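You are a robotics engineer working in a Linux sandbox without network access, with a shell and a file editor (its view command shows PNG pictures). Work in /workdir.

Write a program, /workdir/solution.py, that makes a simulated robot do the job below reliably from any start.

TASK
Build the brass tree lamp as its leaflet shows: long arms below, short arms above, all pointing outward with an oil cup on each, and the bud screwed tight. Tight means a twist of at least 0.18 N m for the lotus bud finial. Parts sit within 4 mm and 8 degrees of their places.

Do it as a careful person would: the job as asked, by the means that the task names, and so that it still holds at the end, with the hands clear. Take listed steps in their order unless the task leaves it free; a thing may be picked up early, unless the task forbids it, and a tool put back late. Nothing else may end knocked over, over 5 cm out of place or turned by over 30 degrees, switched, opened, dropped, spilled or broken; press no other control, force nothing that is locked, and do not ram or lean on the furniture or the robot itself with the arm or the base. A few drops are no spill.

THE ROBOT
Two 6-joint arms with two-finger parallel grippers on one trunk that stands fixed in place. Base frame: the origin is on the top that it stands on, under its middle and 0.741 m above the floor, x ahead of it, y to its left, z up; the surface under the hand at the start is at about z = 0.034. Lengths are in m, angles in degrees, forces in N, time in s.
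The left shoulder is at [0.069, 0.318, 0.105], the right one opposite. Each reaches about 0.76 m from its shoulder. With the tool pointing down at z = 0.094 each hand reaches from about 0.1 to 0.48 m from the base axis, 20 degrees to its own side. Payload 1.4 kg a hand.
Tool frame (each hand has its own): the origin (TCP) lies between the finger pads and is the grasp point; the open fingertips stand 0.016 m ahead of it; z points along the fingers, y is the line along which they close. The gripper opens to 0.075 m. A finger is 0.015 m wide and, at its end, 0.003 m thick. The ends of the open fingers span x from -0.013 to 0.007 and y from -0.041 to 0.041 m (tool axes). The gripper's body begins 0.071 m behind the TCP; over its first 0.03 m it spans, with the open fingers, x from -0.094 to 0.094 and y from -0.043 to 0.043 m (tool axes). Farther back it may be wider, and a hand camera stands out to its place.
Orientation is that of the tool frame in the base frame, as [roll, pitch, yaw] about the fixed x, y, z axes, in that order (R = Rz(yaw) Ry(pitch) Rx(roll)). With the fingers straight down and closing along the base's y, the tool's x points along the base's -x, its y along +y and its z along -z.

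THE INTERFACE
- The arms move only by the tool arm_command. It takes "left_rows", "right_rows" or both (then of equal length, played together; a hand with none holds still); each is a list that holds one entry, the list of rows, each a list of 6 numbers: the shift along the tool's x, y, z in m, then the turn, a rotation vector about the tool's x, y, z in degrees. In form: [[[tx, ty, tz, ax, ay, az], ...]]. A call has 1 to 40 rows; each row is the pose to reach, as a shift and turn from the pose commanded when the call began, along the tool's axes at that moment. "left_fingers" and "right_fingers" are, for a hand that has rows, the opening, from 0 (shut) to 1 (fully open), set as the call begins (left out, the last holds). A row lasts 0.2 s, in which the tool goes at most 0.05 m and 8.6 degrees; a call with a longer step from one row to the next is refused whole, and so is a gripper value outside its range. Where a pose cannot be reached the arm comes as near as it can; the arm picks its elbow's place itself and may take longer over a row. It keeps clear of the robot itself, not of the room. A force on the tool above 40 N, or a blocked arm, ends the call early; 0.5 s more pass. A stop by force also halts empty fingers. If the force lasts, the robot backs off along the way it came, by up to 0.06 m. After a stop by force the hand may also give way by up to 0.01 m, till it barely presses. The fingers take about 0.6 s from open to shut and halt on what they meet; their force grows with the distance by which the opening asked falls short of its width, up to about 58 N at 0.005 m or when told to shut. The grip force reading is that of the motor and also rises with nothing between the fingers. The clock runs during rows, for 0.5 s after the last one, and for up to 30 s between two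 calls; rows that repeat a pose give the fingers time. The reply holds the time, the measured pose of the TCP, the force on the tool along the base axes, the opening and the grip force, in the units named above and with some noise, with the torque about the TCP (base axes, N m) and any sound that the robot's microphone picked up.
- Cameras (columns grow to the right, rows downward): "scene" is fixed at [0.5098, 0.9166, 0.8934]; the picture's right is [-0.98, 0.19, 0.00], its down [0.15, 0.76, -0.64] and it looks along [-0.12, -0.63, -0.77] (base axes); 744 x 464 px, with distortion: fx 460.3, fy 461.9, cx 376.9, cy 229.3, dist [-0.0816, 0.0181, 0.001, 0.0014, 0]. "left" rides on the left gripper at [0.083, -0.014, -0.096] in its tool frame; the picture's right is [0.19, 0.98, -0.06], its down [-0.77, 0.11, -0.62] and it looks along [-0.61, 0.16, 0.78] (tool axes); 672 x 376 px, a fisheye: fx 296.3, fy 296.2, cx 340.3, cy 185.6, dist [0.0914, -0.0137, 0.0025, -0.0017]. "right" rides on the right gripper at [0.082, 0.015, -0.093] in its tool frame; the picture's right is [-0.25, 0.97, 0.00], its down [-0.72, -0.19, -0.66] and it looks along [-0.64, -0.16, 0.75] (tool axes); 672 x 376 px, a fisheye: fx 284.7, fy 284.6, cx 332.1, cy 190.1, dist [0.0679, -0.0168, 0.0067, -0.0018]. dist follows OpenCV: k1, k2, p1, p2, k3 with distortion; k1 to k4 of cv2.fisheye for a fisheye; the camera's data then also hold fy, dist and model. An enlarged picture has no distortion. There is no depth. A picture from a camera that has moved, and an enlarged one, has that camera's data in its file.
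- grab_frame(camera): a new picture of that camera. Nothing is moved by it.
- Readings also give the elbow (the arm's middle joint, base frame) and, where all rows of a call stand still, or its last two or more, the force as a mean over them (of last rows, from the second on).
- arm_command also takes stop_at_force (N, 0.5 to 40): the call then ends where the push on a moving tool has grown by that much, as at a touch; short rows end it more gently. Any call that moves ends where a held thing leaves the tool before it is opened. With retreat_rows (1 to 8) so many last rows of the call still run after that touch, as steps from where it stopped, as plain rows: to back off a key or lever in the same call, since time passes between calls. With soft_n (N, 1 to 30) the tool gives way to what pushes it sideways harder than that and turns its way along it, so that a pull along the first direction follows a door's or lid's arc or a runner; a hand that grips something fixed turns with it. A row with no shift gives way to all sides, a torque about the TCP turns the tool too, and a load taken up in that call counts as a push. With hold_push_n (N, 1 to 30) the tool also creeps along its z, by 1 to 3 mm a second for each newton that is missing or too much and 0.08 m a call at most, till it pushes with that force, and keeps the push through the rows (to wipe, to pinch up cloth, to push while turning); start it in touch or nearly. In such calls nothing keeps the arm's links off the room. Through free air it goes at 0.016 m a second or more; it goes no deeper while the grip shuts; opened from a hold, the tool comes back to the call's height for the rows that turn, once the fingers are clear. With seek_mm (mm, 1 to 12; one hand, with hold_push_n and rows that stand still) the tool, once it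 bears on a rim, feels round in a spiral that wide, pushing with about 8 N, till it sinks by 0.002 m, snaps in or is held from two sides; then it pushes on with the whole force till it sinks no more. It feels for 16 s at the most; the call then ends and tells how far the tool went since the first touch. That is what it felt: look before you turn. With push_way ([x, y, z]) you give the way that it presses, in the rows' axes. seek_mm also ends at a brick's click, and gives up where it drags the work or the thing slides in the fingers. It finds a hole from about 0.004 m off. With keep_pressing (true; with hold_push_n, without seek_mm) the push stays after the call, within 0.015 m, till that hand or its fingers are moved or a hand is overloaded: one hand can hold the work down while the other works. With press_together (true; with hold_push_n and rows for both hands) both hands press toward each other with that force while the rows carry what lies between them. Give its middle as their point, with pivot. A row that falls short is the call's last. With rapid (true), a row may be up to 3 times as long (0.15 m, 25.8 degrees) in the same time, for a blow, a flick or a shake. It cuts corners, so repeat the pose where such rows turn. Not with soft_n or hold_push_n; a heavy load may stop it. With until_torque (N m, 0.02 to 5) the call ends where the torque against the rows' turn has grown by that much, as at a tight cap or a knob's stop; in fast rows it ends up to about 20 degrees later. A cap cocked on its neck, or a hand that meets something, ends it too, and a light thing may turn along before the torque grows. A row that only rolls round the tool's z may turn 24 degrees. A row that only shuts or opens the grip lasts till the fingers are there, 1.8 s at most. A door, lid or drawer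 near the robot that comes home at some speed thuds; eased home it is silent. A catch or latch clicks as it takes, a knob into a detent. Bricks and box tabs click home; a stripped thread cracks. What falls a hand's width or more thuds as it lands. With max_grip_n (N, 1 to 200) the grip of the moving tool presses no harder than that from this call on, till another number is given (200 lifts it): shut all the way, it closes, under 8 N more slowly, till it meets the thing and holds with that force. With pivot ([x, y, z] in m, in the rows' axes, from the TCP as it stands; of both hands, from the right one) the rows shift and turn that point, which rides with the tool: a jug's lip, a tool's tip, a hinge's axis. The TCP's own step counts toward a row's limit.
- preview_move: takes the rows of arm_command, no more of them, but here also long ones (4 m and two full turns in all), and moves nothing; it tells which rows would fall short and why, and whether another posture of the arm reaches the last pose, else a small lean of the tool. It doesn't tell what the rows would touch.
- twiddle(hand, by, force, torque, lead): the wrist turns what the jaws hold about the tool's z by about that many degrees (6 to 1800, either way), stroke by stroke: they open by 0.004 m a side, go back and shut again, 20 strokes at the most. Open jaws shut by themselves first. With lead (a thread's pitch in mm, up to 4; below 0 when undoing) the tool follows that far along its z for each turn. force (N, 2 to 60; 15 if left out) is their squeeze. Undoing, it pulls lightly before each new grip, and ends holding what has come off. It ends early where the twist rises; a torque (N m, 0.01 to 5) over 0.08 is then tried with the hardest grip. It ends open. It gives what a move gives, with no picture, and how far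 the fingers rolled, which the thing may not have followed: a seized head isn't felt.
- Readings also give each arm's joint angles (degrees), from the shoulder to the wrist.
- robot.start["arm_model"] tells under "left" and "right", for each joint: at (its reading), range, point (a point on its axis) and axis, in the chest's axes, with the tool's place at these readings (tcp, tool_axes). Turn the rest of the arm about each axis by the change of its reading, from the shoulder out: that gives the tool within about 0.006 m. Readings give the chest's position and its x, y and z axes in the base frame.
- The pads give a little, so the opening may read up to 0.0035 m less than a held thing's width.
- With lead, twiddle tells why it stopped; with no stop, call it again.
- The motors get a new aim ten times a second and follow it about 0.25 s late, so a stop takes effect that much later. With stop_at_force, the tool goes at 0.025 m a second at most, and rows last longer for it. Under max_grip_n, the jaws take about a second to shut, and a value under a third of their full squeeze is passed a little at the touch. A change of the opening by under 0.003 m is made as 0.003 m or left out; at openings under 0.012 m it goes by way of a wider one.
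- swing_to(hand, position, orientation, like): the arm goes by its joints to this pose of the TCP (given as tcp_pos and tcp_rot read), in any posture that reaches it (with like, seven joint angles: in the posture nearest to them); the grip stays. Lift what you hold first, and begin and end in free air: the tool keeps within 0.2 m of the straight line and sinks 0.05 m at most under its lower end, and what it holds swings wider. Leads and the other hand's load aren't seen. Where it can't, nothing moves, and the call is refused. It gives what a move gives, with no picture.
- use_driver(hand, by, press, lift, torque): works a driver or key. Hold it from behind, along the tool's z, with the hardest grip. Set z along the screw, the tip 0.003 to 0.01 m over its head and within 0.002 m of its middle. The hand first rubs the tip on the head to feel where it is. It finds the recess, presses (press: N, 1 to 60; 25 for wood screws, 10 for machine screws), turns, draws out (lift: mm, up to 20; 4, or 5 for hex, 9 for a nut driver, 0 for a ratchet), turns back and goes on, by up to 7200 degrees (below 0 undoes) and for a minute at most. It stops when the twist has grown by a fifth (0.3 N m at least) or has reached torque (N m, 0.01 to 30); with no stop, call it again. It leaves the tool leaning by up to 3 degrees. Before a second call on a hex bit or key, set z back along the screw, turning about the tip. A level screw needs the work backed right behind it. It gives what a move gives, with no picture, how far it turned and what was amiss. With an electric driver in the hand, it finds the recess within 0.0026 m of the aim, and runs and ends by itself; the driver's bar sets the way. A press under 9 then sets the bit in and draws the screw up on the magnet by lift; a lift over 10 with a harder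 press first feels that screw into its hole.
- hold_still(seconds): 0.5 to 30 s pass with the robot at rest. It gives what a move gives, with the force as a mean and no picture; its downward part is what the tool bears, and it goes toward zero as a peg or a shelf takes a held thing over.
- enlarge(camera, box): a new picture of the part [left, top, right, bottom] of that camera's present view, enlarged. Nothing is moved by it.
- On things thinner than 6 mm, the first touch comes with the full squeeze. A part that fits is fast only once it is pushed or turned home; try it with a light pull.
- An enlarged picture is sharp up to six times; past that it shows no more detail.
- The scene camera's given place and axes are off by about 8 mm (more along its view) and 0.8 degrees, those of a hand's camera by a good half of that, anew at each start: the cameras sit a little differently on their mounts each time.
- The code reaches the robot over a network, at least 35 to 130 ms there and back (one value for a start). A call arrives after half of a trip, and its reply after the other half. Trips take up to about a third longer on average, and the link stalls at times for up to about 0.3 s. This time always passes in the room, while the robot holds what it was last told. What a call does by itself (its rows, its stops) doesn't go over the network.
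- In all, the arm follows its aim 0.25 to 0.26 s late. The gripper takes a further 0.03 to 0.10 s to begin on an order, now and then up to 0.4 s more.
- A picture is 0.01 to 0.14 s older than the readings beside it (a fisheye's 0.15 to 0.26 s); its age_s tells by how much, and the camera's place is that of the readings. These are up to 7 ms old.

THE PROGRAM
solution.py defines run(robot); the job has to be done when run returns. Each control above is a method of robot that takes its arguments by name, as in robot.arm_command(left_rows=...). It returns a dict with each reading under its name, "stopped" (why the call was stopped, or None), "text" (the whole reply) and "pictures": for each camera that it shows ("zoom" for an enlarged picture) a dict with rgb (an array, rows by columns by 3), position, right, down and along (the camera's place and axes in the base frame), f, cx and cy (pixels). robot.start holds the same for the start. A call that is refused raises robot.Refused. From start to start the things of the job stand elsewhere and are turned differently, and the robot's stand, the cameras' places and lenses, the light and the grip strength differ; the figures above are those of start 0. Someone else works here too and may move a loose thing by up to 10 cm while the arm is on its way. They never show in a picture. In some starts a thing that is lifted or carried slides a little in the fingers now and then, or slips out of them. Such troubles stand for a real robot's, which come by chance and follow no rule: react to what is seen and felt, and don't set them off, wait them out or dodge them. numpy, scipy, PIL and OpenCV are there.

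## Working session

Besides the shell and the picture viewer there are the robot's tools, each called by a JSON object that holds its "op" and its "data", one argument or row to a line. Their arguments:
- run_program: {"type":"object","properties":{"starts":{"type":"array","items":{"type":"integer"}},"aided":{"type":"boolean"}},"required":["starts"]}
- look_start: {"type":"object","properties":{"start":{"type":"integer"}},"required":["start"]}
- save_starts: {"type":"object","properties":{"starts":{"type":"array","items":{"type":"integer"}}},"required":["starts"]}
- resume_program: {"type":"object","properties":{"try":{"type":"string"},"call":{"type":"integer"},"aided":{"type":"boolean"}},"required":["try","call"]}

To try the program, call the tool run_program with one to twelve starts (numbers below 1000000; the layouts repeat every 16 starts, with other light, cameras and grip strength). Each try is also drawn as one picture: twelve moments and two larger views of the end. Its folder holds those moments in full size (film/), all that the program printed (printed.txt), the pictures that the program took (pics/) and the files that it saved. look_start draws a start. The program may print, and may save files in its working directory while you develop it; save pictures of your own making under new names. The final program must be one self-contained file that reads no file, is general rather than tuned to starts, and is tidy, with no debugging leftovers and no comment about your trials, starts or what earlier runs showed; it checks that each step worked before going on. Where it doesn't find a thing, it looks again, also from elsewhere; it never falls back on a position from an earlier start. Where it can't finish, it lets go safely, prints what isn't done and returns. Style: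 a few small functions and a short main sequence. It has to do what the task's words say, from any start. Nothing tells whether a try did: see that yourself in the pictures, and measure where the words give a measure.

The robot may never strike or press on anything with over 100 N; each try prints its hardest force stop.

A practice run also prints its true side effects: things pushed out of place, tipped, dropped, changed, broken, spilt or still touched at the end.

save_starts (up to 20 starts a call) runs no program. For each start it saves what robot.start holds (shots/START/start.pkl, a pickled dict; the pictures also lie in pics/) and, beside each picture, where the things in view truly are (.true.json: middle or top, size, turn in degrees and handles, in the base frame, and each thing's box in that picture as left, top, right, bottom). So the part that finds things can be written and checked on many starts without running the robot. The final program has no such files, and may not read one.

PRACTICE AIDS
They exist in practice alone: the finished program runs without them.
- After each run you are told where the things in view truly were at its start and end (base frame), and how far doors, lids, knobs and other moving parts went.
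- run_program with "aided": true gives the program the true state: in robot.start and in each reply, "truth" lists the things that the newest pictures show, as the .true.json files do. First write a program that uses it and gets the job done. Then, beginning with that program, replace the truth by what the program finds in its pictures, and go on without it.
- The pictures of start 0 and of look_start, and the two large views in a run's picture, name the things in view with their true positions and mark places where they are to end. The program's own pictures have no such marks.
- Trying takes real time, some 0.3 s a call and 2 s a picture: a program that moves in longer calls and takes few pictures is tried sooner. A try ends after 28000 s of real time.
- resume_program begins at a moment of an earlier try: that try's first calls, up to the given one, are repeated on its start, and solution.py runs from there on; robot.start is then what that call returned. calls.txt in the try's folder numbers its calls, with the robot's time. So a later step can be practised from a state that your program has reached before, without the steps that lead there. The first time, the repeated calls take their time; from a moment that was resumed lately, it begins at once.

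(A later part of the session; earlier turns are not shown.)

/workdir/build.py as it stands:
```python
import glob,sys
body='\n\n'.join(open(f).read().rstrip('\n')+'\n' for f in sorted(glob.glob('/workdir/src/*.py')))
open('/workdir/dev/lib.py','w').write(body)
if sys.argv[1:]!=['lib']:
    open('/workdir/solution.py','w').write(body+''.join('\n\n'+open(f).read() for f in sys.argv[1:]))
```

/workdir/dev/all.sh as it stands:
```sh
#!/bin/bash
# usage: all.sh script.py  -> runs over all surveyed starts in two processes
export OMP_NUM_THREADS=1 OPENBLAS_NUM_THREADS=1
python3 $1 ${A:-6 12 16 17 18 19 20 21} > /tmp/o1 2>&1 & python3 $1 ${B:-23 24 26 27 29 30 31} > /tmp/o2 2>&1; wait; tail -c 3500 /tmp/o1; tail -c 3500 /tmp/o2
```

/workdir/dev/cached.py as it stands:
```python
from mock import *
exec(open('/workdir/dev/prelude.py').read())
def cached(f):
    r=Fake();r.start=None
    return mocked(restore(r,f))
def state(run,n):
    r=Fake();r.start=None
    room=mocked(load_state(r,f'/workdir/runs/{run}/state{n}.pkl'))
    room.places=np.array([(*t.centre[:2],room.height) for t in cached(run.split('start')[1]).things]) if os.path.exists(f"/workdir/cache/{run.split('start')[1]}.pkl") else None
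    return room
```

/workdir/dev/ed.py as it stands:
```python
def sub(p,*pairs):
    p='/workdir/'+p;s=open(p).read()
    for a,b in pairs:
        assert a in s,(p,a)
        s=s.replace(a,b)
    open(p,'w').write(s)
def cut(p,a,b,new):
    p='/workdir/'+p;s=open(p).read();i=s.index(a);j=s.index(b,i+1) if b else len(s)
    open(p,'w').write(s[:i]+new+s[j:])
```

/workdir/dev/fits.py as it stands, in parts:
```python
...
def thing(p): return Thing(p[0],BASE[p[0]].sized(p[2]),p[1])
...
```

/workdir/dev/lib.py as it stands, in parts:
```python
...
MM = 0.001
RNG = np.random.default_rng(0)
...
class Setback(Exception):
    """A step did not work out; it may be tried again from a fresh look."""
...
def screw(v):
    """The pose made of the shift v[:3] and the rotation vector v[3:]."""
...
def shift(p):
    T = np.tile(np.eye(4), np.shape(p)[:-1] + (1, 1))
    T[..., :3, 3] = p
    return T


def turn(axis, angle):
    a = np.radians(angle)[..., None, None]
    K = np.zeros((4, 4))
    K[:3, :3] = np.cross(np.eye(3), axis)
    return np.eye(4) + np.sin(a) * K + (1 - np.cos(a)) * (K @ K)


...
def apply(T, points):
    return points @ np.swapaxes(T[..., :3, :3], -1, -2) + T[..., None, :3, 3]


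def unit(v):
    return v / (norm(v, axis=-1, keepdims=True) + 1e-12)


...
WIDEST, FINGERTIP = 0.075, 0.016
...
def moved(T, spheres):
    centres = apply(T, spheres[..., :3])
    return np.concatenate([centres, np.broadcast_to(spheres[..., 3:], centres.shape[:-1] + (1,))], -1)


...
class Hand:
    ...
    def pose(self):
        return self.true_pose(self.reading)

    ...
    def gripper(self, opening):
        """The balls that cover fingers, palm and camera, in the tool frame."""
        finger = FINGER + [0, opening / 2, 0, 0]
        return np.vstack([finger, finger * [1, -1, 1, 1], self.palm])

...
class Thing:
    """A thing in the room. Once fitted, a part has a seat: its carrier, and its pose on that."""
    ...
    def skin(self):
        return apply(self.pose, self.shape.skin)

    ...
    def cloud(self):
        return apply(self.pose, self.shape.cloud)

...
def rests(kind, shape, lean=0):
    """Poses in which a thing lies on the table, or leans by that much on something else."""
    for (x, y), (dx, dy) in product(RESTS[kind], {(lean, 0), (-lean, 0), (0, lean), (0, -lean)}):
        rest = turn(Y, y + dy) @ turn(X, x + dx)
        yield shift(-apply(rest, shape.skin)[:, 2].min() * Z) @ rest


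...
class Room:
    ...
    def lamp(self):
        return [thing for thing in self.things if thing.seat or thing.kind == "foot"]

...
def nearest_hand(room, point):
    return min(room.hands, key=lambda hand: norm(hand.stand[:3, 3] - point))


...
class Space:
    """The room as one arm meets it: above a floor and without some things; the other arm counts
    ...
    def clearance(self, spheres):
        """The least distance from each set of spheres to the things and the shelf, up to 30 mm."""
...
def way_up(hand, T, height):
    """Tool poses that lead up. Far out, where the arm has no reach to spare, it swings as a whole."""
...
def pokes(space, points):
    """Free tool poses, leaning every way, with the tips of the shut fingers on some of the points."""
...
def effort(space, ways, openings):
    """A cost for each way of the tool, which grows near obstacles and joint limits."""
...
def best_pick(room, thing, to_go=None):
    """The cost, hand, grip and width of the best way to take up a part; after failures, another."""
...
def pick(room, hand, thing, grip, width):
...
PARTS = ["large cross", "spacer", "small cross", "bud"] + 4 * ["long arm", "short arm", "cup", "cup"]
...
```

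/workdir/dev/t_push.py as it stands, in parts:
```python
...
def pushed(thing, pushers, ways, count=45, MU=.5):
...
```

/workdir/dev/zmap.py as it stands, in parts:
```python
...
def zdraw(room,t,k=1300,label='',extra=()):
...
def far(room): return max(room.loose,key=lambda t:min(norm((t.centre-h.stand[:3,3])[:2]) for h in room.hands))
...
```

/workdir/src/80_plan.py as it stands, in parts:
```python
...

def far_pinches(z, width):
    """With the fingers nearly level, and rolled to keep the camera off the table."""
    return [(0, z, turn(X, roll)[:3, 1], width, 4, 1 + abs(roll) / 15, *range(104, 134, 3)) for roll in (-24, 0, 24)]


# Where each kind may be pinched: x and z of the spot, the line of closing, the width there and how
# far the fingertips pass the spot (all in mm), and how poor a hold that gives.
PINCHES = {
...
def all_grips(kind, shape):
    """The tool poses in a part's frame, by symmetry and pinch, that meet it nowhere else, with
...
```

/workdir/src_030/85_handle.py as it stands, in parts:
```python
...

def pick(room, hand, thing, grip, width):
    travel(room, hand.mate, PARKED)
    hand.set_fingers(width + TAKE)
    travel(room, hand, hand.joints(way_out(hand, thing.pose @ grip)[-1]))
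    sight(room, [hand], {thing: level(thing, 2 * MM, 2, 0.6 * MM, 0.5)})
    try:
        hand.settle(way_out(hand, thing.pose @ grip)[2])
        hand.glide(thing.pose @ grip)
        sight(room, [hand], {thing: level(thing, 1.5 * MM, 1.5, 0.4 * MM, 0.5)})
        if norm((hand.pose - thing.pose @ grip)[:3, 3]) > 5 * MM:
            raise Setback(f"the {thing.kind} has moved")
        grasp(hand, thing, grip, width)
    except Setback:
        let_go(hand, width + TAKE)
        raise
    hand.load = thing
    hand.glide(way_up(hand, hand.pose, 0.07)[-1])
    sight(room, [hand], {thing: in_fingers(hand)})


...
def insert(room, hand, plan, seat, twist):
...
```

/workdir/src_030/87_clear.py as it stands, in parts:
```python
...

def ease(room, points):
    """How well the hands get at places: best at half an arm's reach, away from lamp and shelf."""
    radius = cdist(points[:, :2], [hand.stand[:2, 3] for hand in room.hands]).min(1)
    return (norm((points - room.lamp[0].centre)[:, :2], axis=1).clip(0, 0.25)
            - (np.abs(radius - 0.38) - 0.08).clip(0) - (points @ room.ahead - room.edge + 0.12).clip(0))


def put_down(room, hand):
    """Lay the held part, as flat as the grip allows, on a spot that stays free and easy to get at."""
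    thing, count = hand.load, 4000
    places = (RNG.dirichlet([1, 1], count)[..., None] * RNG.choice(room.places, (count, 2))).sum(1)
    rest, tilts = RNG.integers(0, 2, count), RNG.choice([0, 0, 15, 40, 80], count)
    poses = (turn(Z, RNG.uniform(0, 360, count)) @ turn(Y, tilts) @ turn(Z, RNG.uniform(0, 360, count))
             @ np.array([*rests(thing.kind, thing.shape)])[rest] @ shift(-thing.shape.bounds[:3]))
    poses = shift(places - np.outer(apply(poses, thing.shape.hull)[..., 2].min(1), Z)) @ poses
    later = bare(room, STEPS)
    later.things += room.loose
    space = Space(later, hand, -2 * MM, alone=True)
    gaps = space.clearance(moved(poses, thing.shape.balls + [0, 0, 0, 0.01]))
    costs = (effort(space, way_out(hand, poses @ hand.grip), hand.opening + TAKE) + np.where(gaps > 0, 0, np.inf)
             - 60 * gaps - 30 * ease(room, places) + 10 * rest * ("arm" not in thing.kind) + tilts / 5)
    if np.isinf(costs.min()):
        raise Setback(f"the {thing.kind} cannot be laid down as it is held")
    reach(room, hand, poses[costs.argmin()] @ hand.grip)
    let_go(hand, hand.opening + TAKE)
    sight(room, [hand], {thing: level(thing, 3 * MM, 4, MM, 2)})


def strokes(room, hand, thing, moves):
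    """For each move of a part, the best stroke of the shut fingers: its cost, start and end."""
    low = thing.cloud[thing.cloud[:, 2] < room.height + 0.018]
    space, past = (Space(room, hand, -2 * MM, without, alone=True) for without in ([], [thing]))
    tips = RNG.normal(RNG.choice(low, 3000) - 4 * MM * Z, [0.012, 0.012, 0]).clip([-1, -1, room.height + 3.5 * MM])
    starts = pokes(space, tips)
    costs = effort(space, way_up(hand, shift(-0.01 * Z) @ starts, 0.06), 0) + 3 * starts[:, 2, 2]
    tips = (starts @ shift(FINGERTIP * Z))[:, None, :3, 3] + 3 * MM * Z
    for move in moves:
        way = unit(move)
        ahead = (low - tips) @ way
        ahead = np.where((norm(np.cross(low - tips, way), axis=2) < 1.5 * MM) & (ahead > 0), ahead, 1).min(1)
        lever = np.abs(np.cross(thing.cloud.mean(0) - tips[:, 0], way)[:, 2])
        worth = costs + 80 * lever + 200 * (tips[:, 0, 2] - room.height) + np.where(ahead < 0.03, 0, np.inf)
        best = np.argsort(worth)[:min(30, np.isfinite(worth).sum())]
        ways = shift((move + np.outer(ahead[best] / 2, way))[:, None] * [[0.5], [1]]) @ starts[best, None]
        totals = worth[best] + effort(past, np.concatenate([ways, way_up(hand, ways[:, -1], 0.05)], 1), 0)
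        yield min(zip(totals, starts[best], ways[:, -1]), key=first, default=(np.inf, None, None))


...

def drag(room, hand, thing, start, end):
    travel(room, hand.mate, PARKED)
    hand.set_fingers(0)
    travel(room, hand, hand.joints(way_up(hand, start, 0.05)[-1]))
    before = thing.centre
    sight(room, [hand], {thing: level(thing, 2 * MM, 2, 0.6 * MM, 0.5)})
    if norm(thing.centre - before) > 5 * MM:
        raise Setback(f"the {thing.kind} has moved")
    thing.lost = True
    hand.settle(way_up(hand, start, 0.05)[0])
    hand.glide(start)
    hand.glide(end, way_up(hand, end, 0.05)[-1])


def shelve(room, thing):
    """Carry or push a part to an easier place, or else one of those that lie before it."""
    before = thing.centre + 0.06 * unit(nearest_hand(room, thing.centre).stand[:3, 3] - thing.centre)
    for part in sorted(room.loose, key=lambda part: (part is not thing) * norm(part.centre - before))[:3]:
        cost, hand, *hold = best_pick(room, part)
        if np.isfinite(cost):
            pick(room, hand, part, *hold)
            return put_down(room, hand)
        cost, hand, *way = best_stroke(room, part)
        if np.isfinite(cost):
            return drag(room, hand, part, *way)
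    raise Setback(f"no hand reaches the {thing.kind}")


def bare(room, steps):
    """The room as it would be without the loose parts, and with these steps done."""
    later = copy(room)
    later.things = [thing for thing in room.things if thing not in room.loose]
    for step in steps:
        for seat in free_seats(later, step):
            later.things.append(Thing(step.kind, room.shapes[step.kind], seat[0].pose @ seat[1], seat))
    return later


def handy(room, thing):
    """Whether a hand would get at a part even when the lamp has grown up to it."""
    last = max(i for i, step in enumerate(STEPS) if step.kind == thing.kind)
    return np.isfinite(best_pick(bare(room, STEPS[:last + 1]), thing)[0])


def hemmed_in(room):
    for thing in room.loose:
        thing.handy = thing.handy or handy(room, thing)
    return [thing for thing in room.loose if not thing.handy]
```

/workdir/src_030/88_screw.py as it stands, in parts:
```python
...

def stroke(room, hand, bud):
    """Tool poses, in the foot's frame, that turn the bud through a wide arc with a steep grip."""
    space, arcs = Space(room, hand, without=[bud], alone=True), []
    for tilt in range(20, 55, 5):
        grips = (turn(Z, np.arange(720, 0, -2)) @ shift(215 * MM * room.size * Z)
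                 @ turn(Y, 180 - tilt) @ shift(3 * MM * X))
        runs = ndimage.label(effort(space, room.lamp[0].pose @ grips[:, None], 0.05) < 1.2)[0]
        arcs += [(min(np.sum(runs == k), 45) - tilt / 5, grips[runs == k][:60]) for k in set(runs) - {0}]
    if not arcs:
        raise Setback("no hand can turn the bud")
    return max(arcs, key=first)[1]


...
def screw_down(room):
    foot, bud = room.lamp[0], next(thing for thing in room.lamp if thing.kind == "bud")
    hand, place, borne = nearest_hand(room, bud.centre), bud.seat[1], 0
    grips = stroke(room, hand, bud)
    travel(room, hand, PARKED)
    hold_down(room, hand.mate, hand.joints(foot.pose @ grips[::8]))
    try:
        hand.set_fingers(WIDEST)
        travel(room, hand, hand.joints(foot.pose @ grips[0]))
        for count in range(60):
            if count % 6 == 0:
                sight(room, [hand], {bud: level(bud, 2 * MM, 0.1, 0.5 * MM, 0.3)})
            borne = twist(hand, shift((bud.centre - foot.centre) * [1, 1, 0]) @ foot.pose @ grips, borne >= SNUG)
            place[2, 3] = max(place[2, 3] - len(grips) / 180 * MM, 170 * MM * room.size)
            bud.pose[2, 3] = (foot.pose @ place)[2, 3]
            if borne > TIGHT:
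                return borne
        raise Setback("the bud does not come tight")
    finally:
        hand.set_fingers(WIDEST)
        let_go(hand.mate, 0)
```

View /workdir/view/m.png

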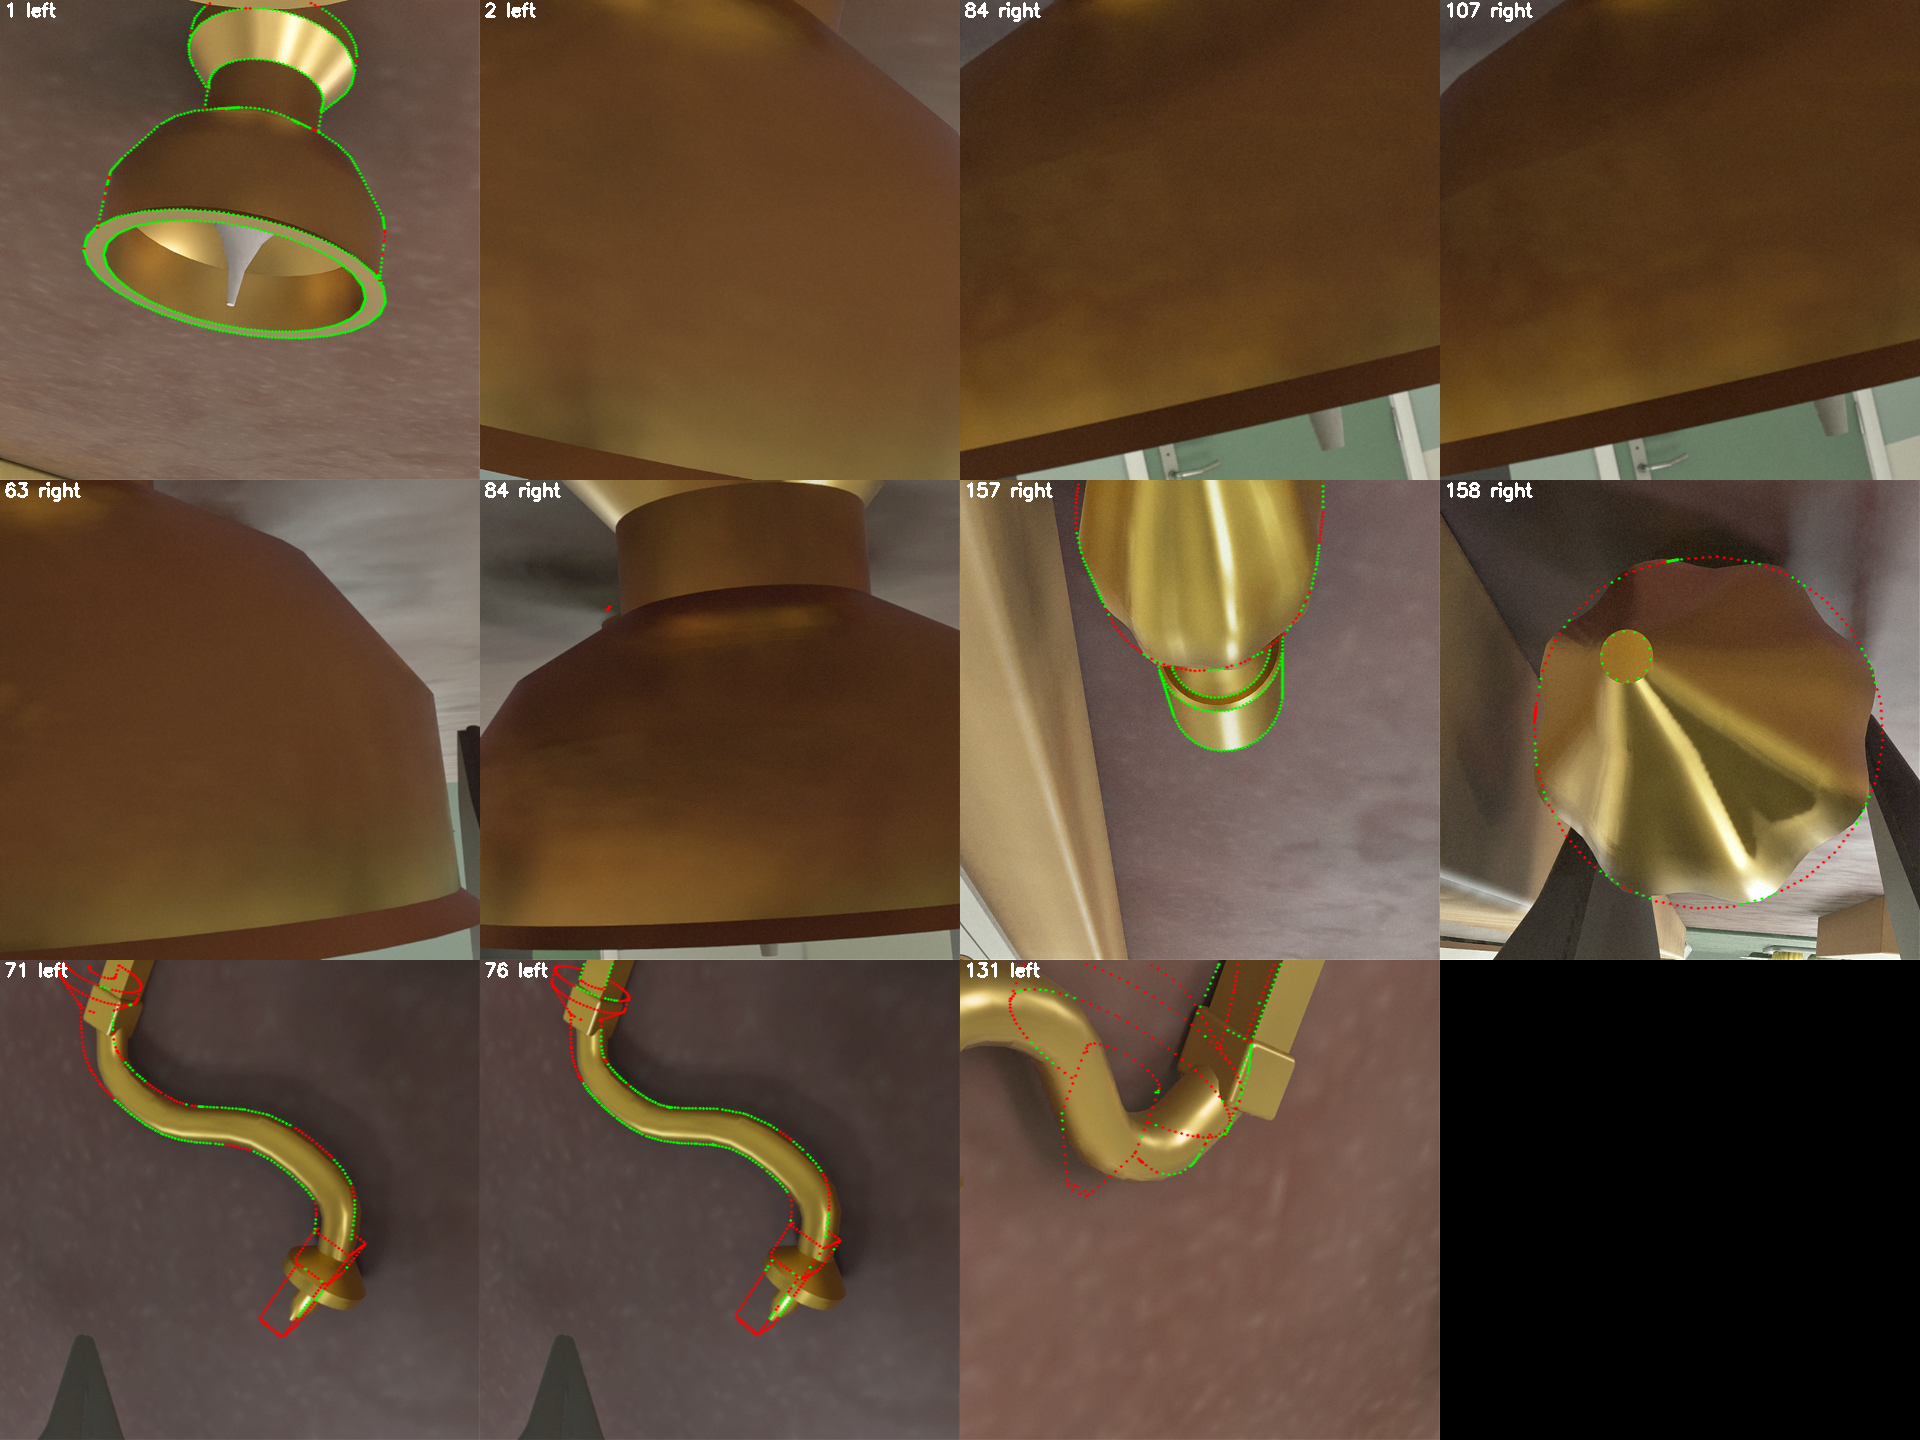

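```bash
cd /workdir/dev && export OMP_NUM_THREADS=1 && python3 - <<'E'
from ed import *
cut('src/87_clear.py','def strokes(','def drag(','''def pushed(thing, hand, starts, moves):
    """The poses through which a part slides and turns as the shut fingers make each move."""
    tree, middle = cKDTree(thing.shape.skin), thing.shape.cloud.mean(0)
    tips, gyration = hand.gripper(0)[hand.gripper(0)[:, 2] > -0.03], thing.cloud[:, :2].var(0).sum()
    poses = [np.broadcast_to(thing.pose, starts.shape)]
    for share in np.linspace(0, 1, 60):
        local = apply(inv(poses[-1]) @ shift(share * moves) @ starts, tips[:, :3])
        gaps, nearest = tree.query(local, distance_upper_bound=7 * MM)
        deepest = np.arange(len(moves)), (gaps - tips[:, 3]).argmin(1)
        point = thing.shape.skin.take(nearest[deepest], 0, mode="clip")
        ball, point, centre = apply(poses[-1], np.stack([local[deepest], point, middle + 0 * point], 1)).swapaxes(0, 1)
        normal = unit((point - ball) * [1, 1, 0])
        force = unit(normal + 0.5 * unit(moves))
        spin = np.cross(point - centre, force) * Z / gyration
        rate = ((force + np.cross(spin, point - centre)) * normal).sum(1).clip(0.5)
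        slide = np.c_[force, np.degrees(spin)] * ((tips[:, 3] - gaps)[deepest].clip(0) / rate)[:, None]
        poses.append(shift(centre) @ screw(slide) @ shift(-centre) @ poses[-1])
    return np.stack(poses[15::15], 1)


def strokes(room, hand, thing):
    """The gain in ease, start, end and outcome of good strokes, even if they go a little astray."""
    low = RNG.choice(thing.cloud[thing.cloud[:, 2] < thing.cloud[:, 2].min() + 0.018], 3000)
    space, past = (Space(room, hand, -2 * MM, without, alone=True) for without in ([], [thing]))
    starts = pokes(space, RNG.normal(low - 4 * MM * Z, [0.012, 0.012, 0]).clip([-1, -1, room.height + 3.5 * MM]))
    starts = starts[np.isfinite(effort(space, way_up(hand, shift(-0.01 * Z) @ starts, 0.06), 0))]
    starts = starts.repeat(1500 // (len(starts) + 5), 0)
    moves = (low[:len(starts)] - (starts @ shift(FINGERTIP * Z))[:, :3, 3]) * [1, 1, 0]
    moves = unit(moves) * RNG.uniform(0.025, 0.09, (len(moves), 1))
    ways = shift(moves[:, None] * [[0.5], [1]]) @ starts[:, None]
    costs = effort(past, np.concatenate([ways, way_up(hand, ways[:, -1], 0.05)], 1), 0) / 500
    chosen = np.flatnonzero(np.isfinite(costs))
    for count, astray in ((60, [0 * X]), (6, [X, Y, -X, -Y, 0.6 * Z]))[:len(chosen)]:
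        paths = np.array([pushed(thing, hand, shift(2.5 * MM * way) @ starts[chosen], moves[chosen]) for way in astray])
        gaps = past.clearance(moved(paths, thing.shape.balls))
        centres = apply(paths[:, :, -1], thing.shape.bounds[None, :3])[:, :, 0]
        gains = (ease(room, centres) - ease(room, thing.centre) - 0.05 * (gaps.min(2) < 0)).mean(0) - costs[chosen]
        best = np.argsort(-gains)[:count]
        chosen = chosen[best]
    for k, i in enumerate(chosen):
        yield gains[best[k]], starts[i], ways[i, -1], Thing(thing.kind, thing.shape, paths[-1, best[k], -1])


def best_stroke(room, thing):
    return max(((gain + 0.05 * handy(room, outcome), hand, start, end) for hand in room.hands
                for gain, start, end, outcome in strokes(room, hand, thing)), key=first, default=(-1, None))


''')
cut('src/87_clear.py','def shelve(','def bare(','''def shelve(room, thing):
    """Carry or push a part to an easier place, or else one of those that lie before it."""
    before = thing.centre + 0.06 * unit(nearest_hand(room, thing.centre).stand[:3, 3] - thing.centre)
    parts = sorted(room.loose, key=lambda part: (part is not thing) * norm(part.centre - before))[:3]
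    crowded = np.isfinite(best_pick(bare(room, []), thing)[0])
    for may_push, part in product([False, True] if crowded else [True], parts):
        cost, hand, *hold = best_pick(room, part)
        if np.isfinite(cost):
            pick(room, hand, part, *hold)
            return put_down(room, hand)
        if may_push and (stroke := best_stroke(room, part))[0] > 3 * MM * (1 - room.failures):
            return drag(room, part, *stroke[1:])
    raise Setback(f"no hand reaches the {thing.kind}")


''')
sub('src/87_clear.py',('def drag(room, hand, thing, start, end):','def drag(room, thing, hand, start, end):'))
cut('src/87_clear.py','def ease(','def put_down','''def ease(room, points):
    """How well the hands get at places: best at half an arm's reach, away from lamp, trunk and shelf."""
    def distance(place):
        return norm((points - place)[..., :2], axis=-1)

    radius = np.minimum(*[distance(hand.stand[:3, 3]) for hand in room.hands])
    return (distance(room.lamp[0].centre).clip(0, 0.25) + distance(0).clip(0, 0.25)
            - (np.abs(radius - 0.38) - 0.08).clip(0) - (points @ room.ahead - room.edge + 0.12).clip(0))


''')
sub('src/88_screw.py',('def stroke(room, hand, bud):','def turning_arc(room, hand, bud):'),('grips = stroke(room','grips = turning_arc(room'))
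E
cd ..; python3 build.py lib; cd dev; cat > t_drag.py <<'E'
from zmap import *
for a in sys.argv[1:]:
    room=state(*a.split(':')) if ':' in a else cached(a);t=far(room);t0=time.time();ex=[];im0=None
    for t in hemmed_in(room):
      for k in range(4):
        c=best_pick(room,t)[0]
        if np.isfinite(c): print(a,t.kind,'pickable after',k,'%.0fs'%(time.time()-t0));break
        s=best_stroke(room,t)
        if s[1] is None: print(a,t.kind,'no stroke');break
        g,h,S,E=s;P=pushed(t,h,S[None],(E-S)[None,:3,3])[0,-1];c=t.centre;t.pose=P
        print(a,t.kind,c,'crowded',np.isfinite(best_pick(bare(room,[]),Thing(t.kind,t.shape,shift(c-t.centre)@t.pose))[0]),'gain %.3f'%g,h.name,S[:3,2],(E-S)[:3,3]*1e3,(t.centre-c)*1e3)
E
A="030_start18:10 030_start21:1 6 16 18" B="030_start21:40 23 12 19 24 26" timeout 570 ./all.sh t_drag.py
```

```text
030_start21:1 cup [0.77 0.35 0.01] crowded False gain -0.002 left [ 0.74  0.17 -0.66] [ -8.45 -54.58   0.  ] [0. 0. 0.]
030_start21:1 cup [0.77 0.35 0.01] crowded False gain -0.001 left [ 0.73  0.33 -0.61] [ 1.06 49.77  0.  ] [0. 0. 0.]
030_start21:1 cup [0.77 0.35 0.01] crowded False gain -0.001 left [ 0.75 -0.04 -0.66] [ 28.08 -16.38   0.  ] [0. 0. 0.]
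030_start21:1 cup [0.77 0.35 0.01] crowded False gain -0.001 left [ 0.74  0.21 -0.64] [ 10.48 -82.58   0.  ] [0. 0. 0.]
6 cup pickable after 0 10s
6 cup [0.74 0.46 0.01] crowded False gain -0.002 left [ 0.74  0.47 -0.48] [15.87 23.1   0.  ] [0.27 0.1  0.  ]
6 cup no stroke
6 long arm no stroke
16 long arm [0.74 0.25 0.01] crowded False gain 0.051 left [ 0.64 -0.   -0.77] [-6.39 61.39  0.  ] [-21.16  25.02  -0.  ]
16 long arm [0.72 0.27 0.01] crowded False gain 0.078 left [ 0.63  0.28 -0.73] [-31.7  -48.16   0.  ] [-27.3  -27.37  -0.  ]
16 long arm pickable after 2 34s
18 short arm pickable after 0 9s
18 long arm [0.75 0.38 0.  ] crowded False gain 0.095 left [ 0.67  0.24 -0.7 ] [-70.17  12.7    0.  ] [-48.96  12.63   0.  ]
18 long arm pickable after 1 20s
23 long arm [ 0.69  0.51 -0.  ] crowded False gain 0.107 left [ 0.82 -0.   -0.58] [-83.23 -32.22   0.  ] [-66.52 -17.74   0.  ]
23 long arm pickable after 1 17s
23 short arm pickable after 0 17s
23 long arm pickable after 0 18s
23 long arm [ 0.75  0.25 -0.  ] crowded False gain 0.024 left [ 0.79 -0.18 -0.59] [-36.43 -47.     0.  ] [-16.04  -3.74  -0.  ]
23 long arm [ 0.73  0.25 -0.  ] crowded True gain 0.101 left [ 0.68  0.18 -0.71] [-59.5  -60.93   0.  ] [-36.58 -12.98  -0.  ]
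23 long arm pickable after 2 43s
19 cup pickable after 0 10s
19 long arm [0.66 0.54 0.01] crowded False gain 0.044 left [ 0.68  0.28 -0.68] [-72.81   0.75   0.  ] [-54.77   7.7    0.  ]
19 long arm pickable after 1 18s
19 long arm [0.72 0.45 0.01] crowded False gain 0.023 left [ 0.6   0.54 -0.59] [-49.7   45.49   0.  ] [-30.27   8.     0.  ]
19 long arm [0.69 0.46 0.01] crowded False gain 0.089 left [ 0.75  0.28 -0.6 ] [-39.05 -52.42   0.  ] [-35.73 -47.89  -0.  ]
19 long arm [0.66 0.41 0.01] crowded True gain 0.089 left [ 0.52  0.1  -0.85] [-50.66  10.11   0.  ] [-49.14   7.39  -0.  ]
19 long arm pickable after 3 49s
19 cup pickable after 0 49s
24 long arm no stroke
24 bud pickable after 0 13s
26 short arm pickable after 0 14s
```

```bash
cd /workdir/dev && export OMP_NUM_THREADS=1 && python3 - <<'E'
from zmap import *
ims=[]
for f in (21,6,24):
    room=cached(f);t=far(room);ims.append(zdraw(room,t,k=620,label=str(f)));print(f,room.height,room.lamp[0].centre,room.hands[0].errors[6:12])
cv2.imwrite('/workdir/view/m.png',np.hstack(ims)[...,::-1])
room=cached(21);room.edge=2;room.things=[]
for kind in room.shapes:
  if kind in PARTS:
    for rest in rests(kind,room.shapes[kind]):
        out=[]
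        for a in (0,90,200):
            lo,hi=.55,.8
            for _ in range(6):
                r=(lo+hi)/2;t=Thing(kind,room.shapes[kind],turn(Z,a)@rest);t.pose=shift([.06+r,.3,room.height]-t.centre*[1,1,0])@t.pose;room.things=[t]
                lo,hi=(r,hi) if np.isfinite(best_pick(room,t)[0]) else (lo,r)
            out.append(round(lo,3))
        print(kind,rest[2,2].round(1),out)
E
```

```text
21 -0.004829331773401639 [0.36 0.15 0.08] [ 0.84 -0.3   0.17 -5.67  1.29  0.57]
6 -0.007386510718854604 [0.25 0.35 0.09] [-0.49  0.13 -0.21  0.06 -0.36  1.01]
24 -0.007577883829283579 [0.38 0.23 0.08] [-0.68  0.16 -0.33 -3.21  1.46 -3.11]
large cross 1.0 [0.659, 0.659, 0.652]
large cross 0.0 [0.714, 0.714, 0.73]
large cross 0.0 [0.55, 0.714, 0.55]
small cross 1.0 [0.659, 0.659, 0.648]
small cross 0.0 [0.71, 0.714, 0.73]
small cross 0.0 [0.55, 0.714, 0.55]
long arm 0.0 [0.679, 0.636, 0.691]
long arm 0.0 [0.679, 0.691, 0.691]
long arm 1.0 [0.738, 0.714, 0.749]
short arm 0.0 [0.613, 0.632, 0.667]
short arm 0.0 [0.613, 0.691, 0.667]
short arm 1.0 [0.71, 0.714, 0.738]
cup 1.0 [0.718, 0.718, 0.718]
cup 0.3 [0.648, 0.687, 0.655]
cup -1.0 [0.679, 0.679, 0.679]
spacer 1.0 [0.745, 0.745, 0.745]
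spacer 0.2 [0.71, 0.698, 0.765]
bud 0.1 [0.558, 0.702, 0.601]
bud 1.0 [0.675, 0.675, 0.675]
```

View /workdir/view/m.png

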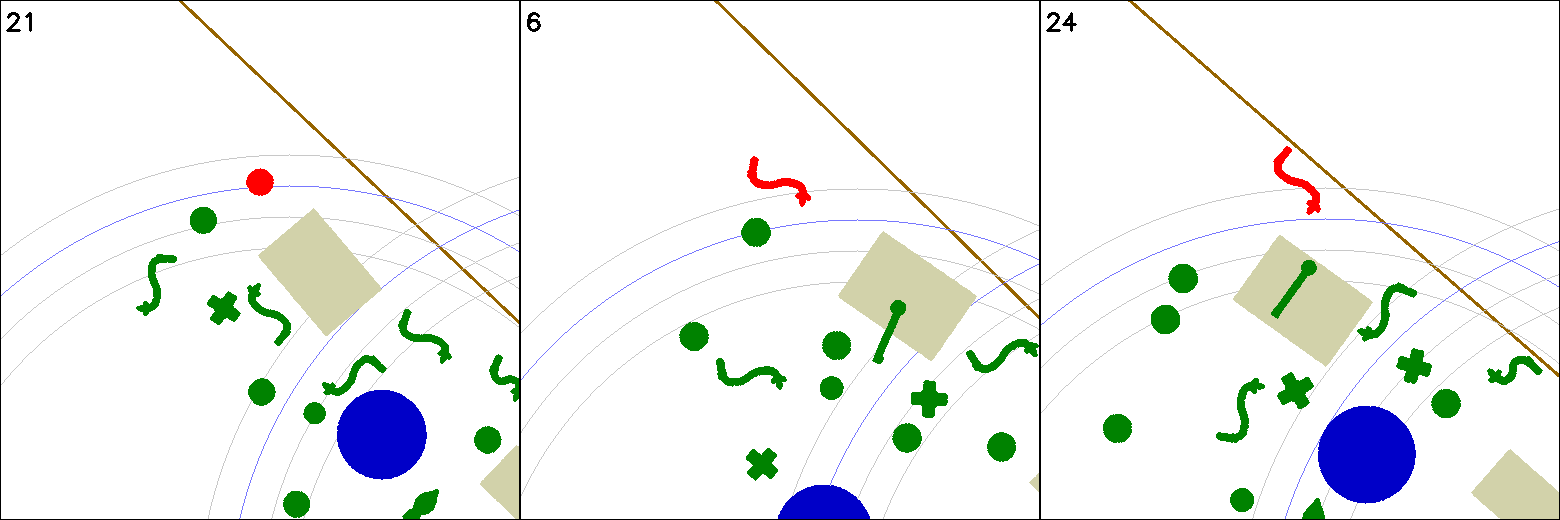

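```bash
cd /workdir/dev && export OMP_NUM_THREADS=1 && python3 - <<'E'
from ed import *
cut('src/87_clear.py','def ease(','def put_down','''def ease(room, thing, points):
    """How well places suit a thing. The lamp is best between the arms; a part at half an arm's
    reach, away from lamp, trunk and shelf."""
    def distance(place):
        return norm((points - place)[..., :2], axis=-1)

    if thing.kind == "foot":
        return -distance(0.33 * X)
    radius = np.minimum(*[distance(hand.stand[:3, 3]) for hand in room.hands])
    return (distance(room.lamp[0].centre).clip(0, 0.25) + distance(0).clip(0, 0.25)
            - (np.abs(radius - 0.38) - 0.08).clip(0) - (points @ room.ahead - room.edge + 0.12).clip(0))


''')
cut('src/87_clear.py','def strokes(','def best_stroke','''def strokes(room, hand, thing):
    """Starts and ends of free strokes that the shut fingers can make at a part, and their costs."""
    low = RNG.choice(thing.cloud[thing.cloud[:, 2] < thing.cloud[:, 2].min() + 0.018], 5000)
    tips = RNG.normal(low - 4 * MM * Z, [0.012, 0.012, 0]).clip([-1, -1, room.height + 3.5 * MM])
    space, past = (Space(room, hand, -2 * MM, without, alone=True) for without in ([], [thing]))
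    starts = pokes(space, tips[ease(room, thing, tips) < ease(room, thing, low)])
    starts = starts[np.isfinite(effort(space, way_up(hand, shift(-0.01 * Z) @ starts, 0.06), 0))]
    starts = starts.repeat(1500 // (len(starts) + 20), 0)
    tips = (starts @ shift(FINGERTIP * Z))[:, :3, 3]
    moves = (low[cKDTree(low).query(RNG.normal(tips, 0.015))[1]] - tips) * [1, 1, 0]
    moves = unit(moves) * RNG.uniform(0.025, 0.09, (len(moves), 1))
    ways = shift(moves[:, None] * [[0.5], [1]]) @ starts[:, None]
    costs = effort(past, np.concatenate([ways, way_up(hand, ways[:, -1], 0.05)], 1), 0)
    return [values[np.isfinite(costs)] for values in (starts, ways[:, -1], costs)]


''')
cut('src/87_clear.py','def best_stroke(','def drag(','''def best_stroke(room, thing):
    """The gain in ease, hand, start and end of the best stroke, even if it goes a little astray."""
    options = [(-1, None, None, None)]
    for hand in room.hands:
        starts, ends, costs = strokes(room, hand, thing)
        for count, astray in ((60, [0 * X]), (6, [X, Y, -X, -Y, 0.6 * Z])) * bool(len(costs)):
            paths = np.array([pushed(thing, hand, T @ starts, T @ ends) for T in shift(2.5 * MM * np.array(astray))])
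            gaps = Space(room, hand, without=[thing]).clearance(moved(paths, thing.shape.balls)).min(2)
            centres = apply(paths[:, :, -1], thing.shape.bounds[None, :3])[:, :, 0]
            gains = (ease(room, thing, centres) - ease(room, thing, thing.centre) - 0.05 * (gaps < 0)).mean(0)
            best = np.argsort(costs / 500 - gains)[:count]
            starts, ends, costs = starts[best], ends[best], costs[best]
        for k, (start, end) in enumerate(zip(starts, ends)):
            outcome = Thing(thing.kind, thing.shape, paths[-1, best[k], -1])
            options.append((gains[best[k]] + 0.05 * (thing.kind in PARTS and handy(room, outcome)), hand, start, end))
    return max(options, key=first)


''')
sub('src/87_clear.py',('30 * ease(room, places)','30 * ease(room, thing, places)'),
('''def pushed(thing, hand, starts, moves):
    """The poses through which a part slides and turns as the shut fingers make each move."""
    tree, middle = cKDTree(thing.shape.skin), thing.shape.cloud.mean(0)
''','''def pushed(thing, hand, starts, ends):
    """The poses through which a part slides and turns as the shut fingers make each stroke."""
    tree, middle, moves = cKDTree(thing.shape.skin), thing.shape.cloud.mean(0), (ends - starts)[:, :3, 3]
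'''))
cut('src/87_clear.py','def shelve(','def bare(','''def shelve(room, thing):
    """Carry or push a part to an easier place, or else one of the things that are in the way."""
    stand, foot = nearest_hand(room, thing.centre).stand[:3, 3], room.lamp[0]
    way = unit(thing.centre - stand)
    things = sorted(room.loose, key=lambda t: (t is not thing) * norm(t.centre - thing.centre + 0.08 * way))[:3]
    if abs(np.cross(foot.centre - stand, way)[2]) < 0.11:
        things.insert(1, foot)
    crowded = np.isfinite(best_pick(bare(room, []), thing)[0])
    for may_push, other in product([False, True] if crowded else [True], things):
        if other is not foot and (hold := best_pick(room, other))[0] < np.inf:
            pick(room, other, *hold[1:])
            return put_down(room, hold[1])
        if may_push and (stroke := best_stroke(room, other))[0] > 3 * MM * (1 - room.failures):
            return drag(room, other, *stroke[1:])
    raise Setback(f"no hand reaches the {thing.kind}")


''')
sub('src/85_handle.py',('def pick(room, hand, thing, grip, width):','def pick(room, thing, hand, grip, width):'))
sub('src/90_main.py',('pick(room, hand, thing, grip, width)','pick(room, thing, hand, grip, width)'))
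cut('src/80_plan.py','def far_pinches','# Where each','''def far_pinches(z, width):
    """With the fingers nearly level, and rolled to keep the camera off the table."""
    return [(0, z - abs(roll) / 24, turn(X, roll)[:3, 1], width, overlap, 2 + abs(roll) / 15 - overlap / 4,
             *range(104, 134, 3)) for roll, overlap in ((0, 4), (24, 4), (-24, 4), (32, 1), (-32, 1))]


''')
E
cd ..; python3 build.py lib; cd dev; cat > t_drag.py <<'E'
from zmap import *
def mdrag(room,t,h,S,E):
    c=t.centre;t.pose=pushed(t,h,S[None],E[None])[0,-1];t.handy=False;print('  drag',t.kind,c,S[:3,2],((E-S)[:2,3]*1e3).round(),((t.centre-c)[:2]*1e3).round(),flush=True)
def mpick(room,t,h,g,w): print('  pick',t.kind,t.centre,(t.pose@g)[2,:3],flush=True);room.things.remove(t)
lib.drag=mdrag;lib.pick=mpick;lib.put_down=lambda *a:0
for a in sys.argv[1:]:
    room=state(*a.split(':')) if ':' in a else cached(a);t0=time.time();print(a)
    for k in range(12):
        ts=hemmed_in(room)
        if not ts or room.failures>2 or time.time()-t0>200: break
        try: shelve(room,ts[room.failures%len(ts)]);room.failures=0
        except Setback as e: print('  ',e);room.failures+=1
    print('  left',len(ts),'%.0fs'%(time.time()-t0),flush=True)
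E
A="21 24" B="6 16" timeout 570 ./all.sh t_drag.py; python3 - <<'E'
from cached import *
room=cached(21)
for k in ('cup','spacer'):
    g,w,c=all_grips(k,room.shapes[k]);print(Counter(zip(g[0,:,2,1].round(2).tolist(),w.tolist(),c.round(1).tolist())))
E
```

```text
21
  left 0 12s
24
  drag foot [0.38 0.23 0.08] [ 0.16 -0.66 -0.74] [-10. -86.] [-21. -37.]
  pick long arm [0.65 0.35 0.02] [-0.76 -0.01 -0.66]
  drag long arm [0.82 0.34 0.  ] [ 0.81 -0.16 -0.56] [-15.  33.] [-2. 19.]
  drag long arm [0.82 0.36 0.  ] [ 0.7   0.31 -0.65] [-11.  62.] [-2. 22.]
  pick cup [0.66 0.53 0.01] [-0.78  0.01 -0.63]
  pick long arm [0.61 0.2  0.  ] [-0.59  0.04 -0.81]
  drag long arm [0.82 0.38 0.  ] [ 0.8  -0.14 -0.58] [-3. 43.] [-2. 16.]
  pick cup [0.6  0.56 0.01] [-0.78  0.01 -0.63]
  pick large cross [0.48 0.35 0.  ] [-0.52  0.   -0.85]
  pick long arm [0.45 0.44 0.  ] [-0.46 -0.06 -0.88]
  pick small cross [0.52 0.16 0.  ] [-0.37  0.01 -0.93]
  pick cup [0.46 0.11 0.01] [-0.65  0.   -0.76]
  left 1 97s
6
  pick cup [0.57 0.56 0.01] [-0.77  0.   -0.63]
  drag foot [0.25 0.35 0.09] [ 0.62 -0.19 -0.76] [ -8. -84.] [  3. -50.]
  pick cup [0.74 0.46 0.01] [-0.76 -0.41 -0.5 ]
  drag foot [0.26 0.31 0.09] [-0.52 -0.14 -0.84] [ 26. -56.] [ 28. -44.]
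  drag long arm [0.82 0.43 0.  ] [ 0.79  0.41 -0.46] [ -1. -37.] [ -7. -30.]
  drag foot [0.29 0.26 0.09] [-0.12  0.68 -0.72] [ 43. -30.] [ 30. -19.]
  drag foot [0.32 0.24 0.09] [ 0.53  0.6  -0.6 ] [ 51. -67.] [  6. -58.]
  drag long arm [0.81 0.4  0.  ] [ 0.92 -0.   -0.39] [-20. -26.] [-10. -22.]
  drag long arm [0.8  0.37 0.  ] [ 0.9  -0.14 -0.42] [-32. -16.] [-18. -19.]
  drag long arm [0.78 0.35 0.  ] [ 0.86  0.19 -0.48] [-70.   4.] [-63.   2.]
  left 0 205s
16
  drag long arm [0.74 0.25 0.01] [ 0.76 -0.02 -0.64] [-72. -33.] [-55.  -3.]
  drag long arm [0.69 0.24 0.01] [ 0.59 -0.31 -0.75] [-24. -33.] [-28. -20.]
  left 0 34s
Counter({(0.0, 0.04, 0.0): 36, (0.0, 0.021, 3.0): 20, (0.0, 0.04, 1.0): 10, (0.41, 0.038, 2.6): 10, (-0.41, 0.038, 2.6): 10, (-0.53, 0.033, 3.9): 10, (0.53, 0.033, 3.9): 7, (0.53, 0.032, 3.9): 3})
Counter({(0.0, 0.031, 0.0): 36, (0.0, 0.023, 0.3): 22, (0.0, 0.023, 0.5): 22, (0.0, 0.023, 1.0): 10, (0.41, 0.026000000000000002, 2.6): 10, (-0.41, 0.026000000000000002, 2.6): 10, (0.0, 0.025, 0.3): 1, (0.0, 0.025, 0.5): 1, (0.53, 0.026000000000000002, 3.9): 1})
```

```bash
cd /workdir/dev && export OMP_NUM_THREADS=1 && python3 - <<'E'
from ed import *
cut('src/87_clear.py','def ease(','def put_down','''def ease(room, thing, points):
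    """How well places suit a thing. The lamp is best between the arms; a part at half an arm's
    reach, away from lamp, trunk, blocks and shelf."""
    def distance(place, enough=1):
        return norm((points - place)[..., :2], axis=-1).clip(0, enough)

    if thing.kind == "foot":
        return -distance(0.33 * X)
    radius = np.minimum(*[distance(hand.stand[:3, 3]) for hand in room.hands])
    blocks = sum(distance(block.centre, 0.2) for block in room.things if "block" in block.kind)
    return (distance(room.lamp[0].centre, 0.25) + distance(0, 0.25) + 0.4 * blocks
            - (np.abs(radius - 0.38) - 0.08).clip(0) - (points @ room.ahead - room.edge + 0.12).clip(0))


''')
sub('src/87_clear.py',('''    things = sorted(room.loose, key=lambda t: (t is not thing) * norm(t.centre - thing.centre + 0.08 * way))[:3]
''','''    near = {part: (part is not thing) * norm(part.centre - thing.centre + 0.08 * way) for part in room.loose}
    things = [part for part in sorted(near, key=near.get) if near[part] < 0.12 + 0.01 * room.failures]
'''),('< 0.11:','< 0.08 + 0.01 * room.failures:'))
sub('dev/t_drag.py',("    c=t.centre;t.pose","    if t.kind!='foot': IM.append(cv2.resize(zdraw(room,t,extra=[[(S@shift(FINGERTIP*Z))[:3,3],(E@shift(FINGERTIP*Z))[:3,3]]]),(300,300),interpolation=cv2.INTER_AREA))\n    c=t.centre;t.pose"),
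("print(a)","print(a);IM=[]"),("    print('  left'","    if IM: cv2.imwrite(f'/tmp/d{a[-2:]}.png',np.hstack(IM[:6])[...,::-1])\n    print('  left'"))
E
cd ..; python3 build.py lib; cd dev;A="24 23" B="19 18 29 30 31 27" timeout 570 ./all.sh t_drag.py
```

```text
24
  pick long arm [0.65 0.35 0.02] [-0.76 -0.01 -0.66]
  drag long arm [0.82 0.34 0.  ] [ 0.71 -0.35 -0.62] [-18.  35.] [-3. 11.]
  drag long arm [0.82 0.35 0.  ] [ 0.8   0.05 -0.59] [-27. -47.] [ -3. -10.]
  drag long arm [0.81 0.34 0.  ] [ 0.71 -0.09 -0.7 ] [-12.  60.] [-2. 22.]
  drag long arm [0.81 0.36 0.  ] [ 0.81 -0.1  -0.58] [-14.  48.] [-2. 28.]
   no hand reaches the long arm
  pick bud [0.27 0.32 0.01] [ 0.03  0.   -1.  ]
  drag long arm [0.81 0.39 0.  ] [ 0.78  0.29 -0.56] [-14.  84.] [ 4. 20.]
   no hand reaches the long arm
   no hand reaches the long arm
   no hand reaches the long arm
  left 1 47s
23
  drag long arm [ 0.69  0.51 -0.  ] [ 0.58  0.55 -0.6 ] [-79. -16.] [-70.  -9.]
  pick short arm [ 0.56  0.04 -0.  ] [-0.73  0.1  -0.68]
  pick long arm [ 0.56  0.25 -0.  ] [-0.59  0.05 -0.81]
  drag long arm [ 0.75  0.25 -0.  ] [ 0.78  0.24 -0.58] [-35. -31.] [-30. -24.]
  drag long arm [ 0.72  0.23 -0.  ] [ 0.78 -0.25 -0.58] [-43. -34.] [-35. -22.]
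  left 0 49s
19
  pick cup [0.55 0.53 0.01] [-0.66  0.01 -0.75]
  drag long arm [0.66 0.54 0.01] [ 0.59  0.56 -0.58] [-86.  -3.] [-63.  -4.]
  pick long arm [0.48 0.43 0.01] [-0.36 -0.05 -0.93]
  pick long arm [0.6  0.54 0.01] [-0.72  0.07 -0.69]
  drag long arm [0.72 0.45 0.01] [ 0.78 -0.04 -0.63] [-49.  30.] [-33.   5.]
  drag long arm [0.69 0.45 0.01] [ 0.68 -0.31 -0.66] [-55.  21.] [-51.  16.]
  pick cup [0.77 0.25 0.01] [-0.68 -0.53 -0.51]
  left 0 56s
18
  pick short arm [ 0.51  0.12 -0.  ] [-0.43 -0.09 -0.9 ]
  drag long arm [0.75 0.38 0.  ] [ 0.48  0.6  -0.63] [-63.  14.] [-48.   6.]
  left 0 24s
29
  drag large cross [0.73 0.47 0.01] [ 0.86 -0.11 -0.5 ] [-45. -25.] [-11. -10.]
  left 0 23s
30
  pick short arm [0.52 0.23 0.  ] [-0.39  0.07 -0.92]
  left 0 13s
31
  drag long arm [0.71 0.55 0.01] [ 0.7   0.42 -0.57] [-45. -63.] [-38. -57.]
  drag foot [0.41 0.2  0.09] [ 0.58  0.46 -0.68] [ 67. -59.] [ -1. -36.]
  drag foot [0.41 0.17 0.09] [ 0.86 -0.01 -0.5 ] [  6. -33.] [  2. -28.]
  pick short arm [ 0.19 -0.13  0.  ] [-0.37 -0.02 -0.93]
  left 1 214s
27
  pick spacer [0.78 0.26 0.02] [-0.84 -0.41 -0.35]
  left 0 12s
```

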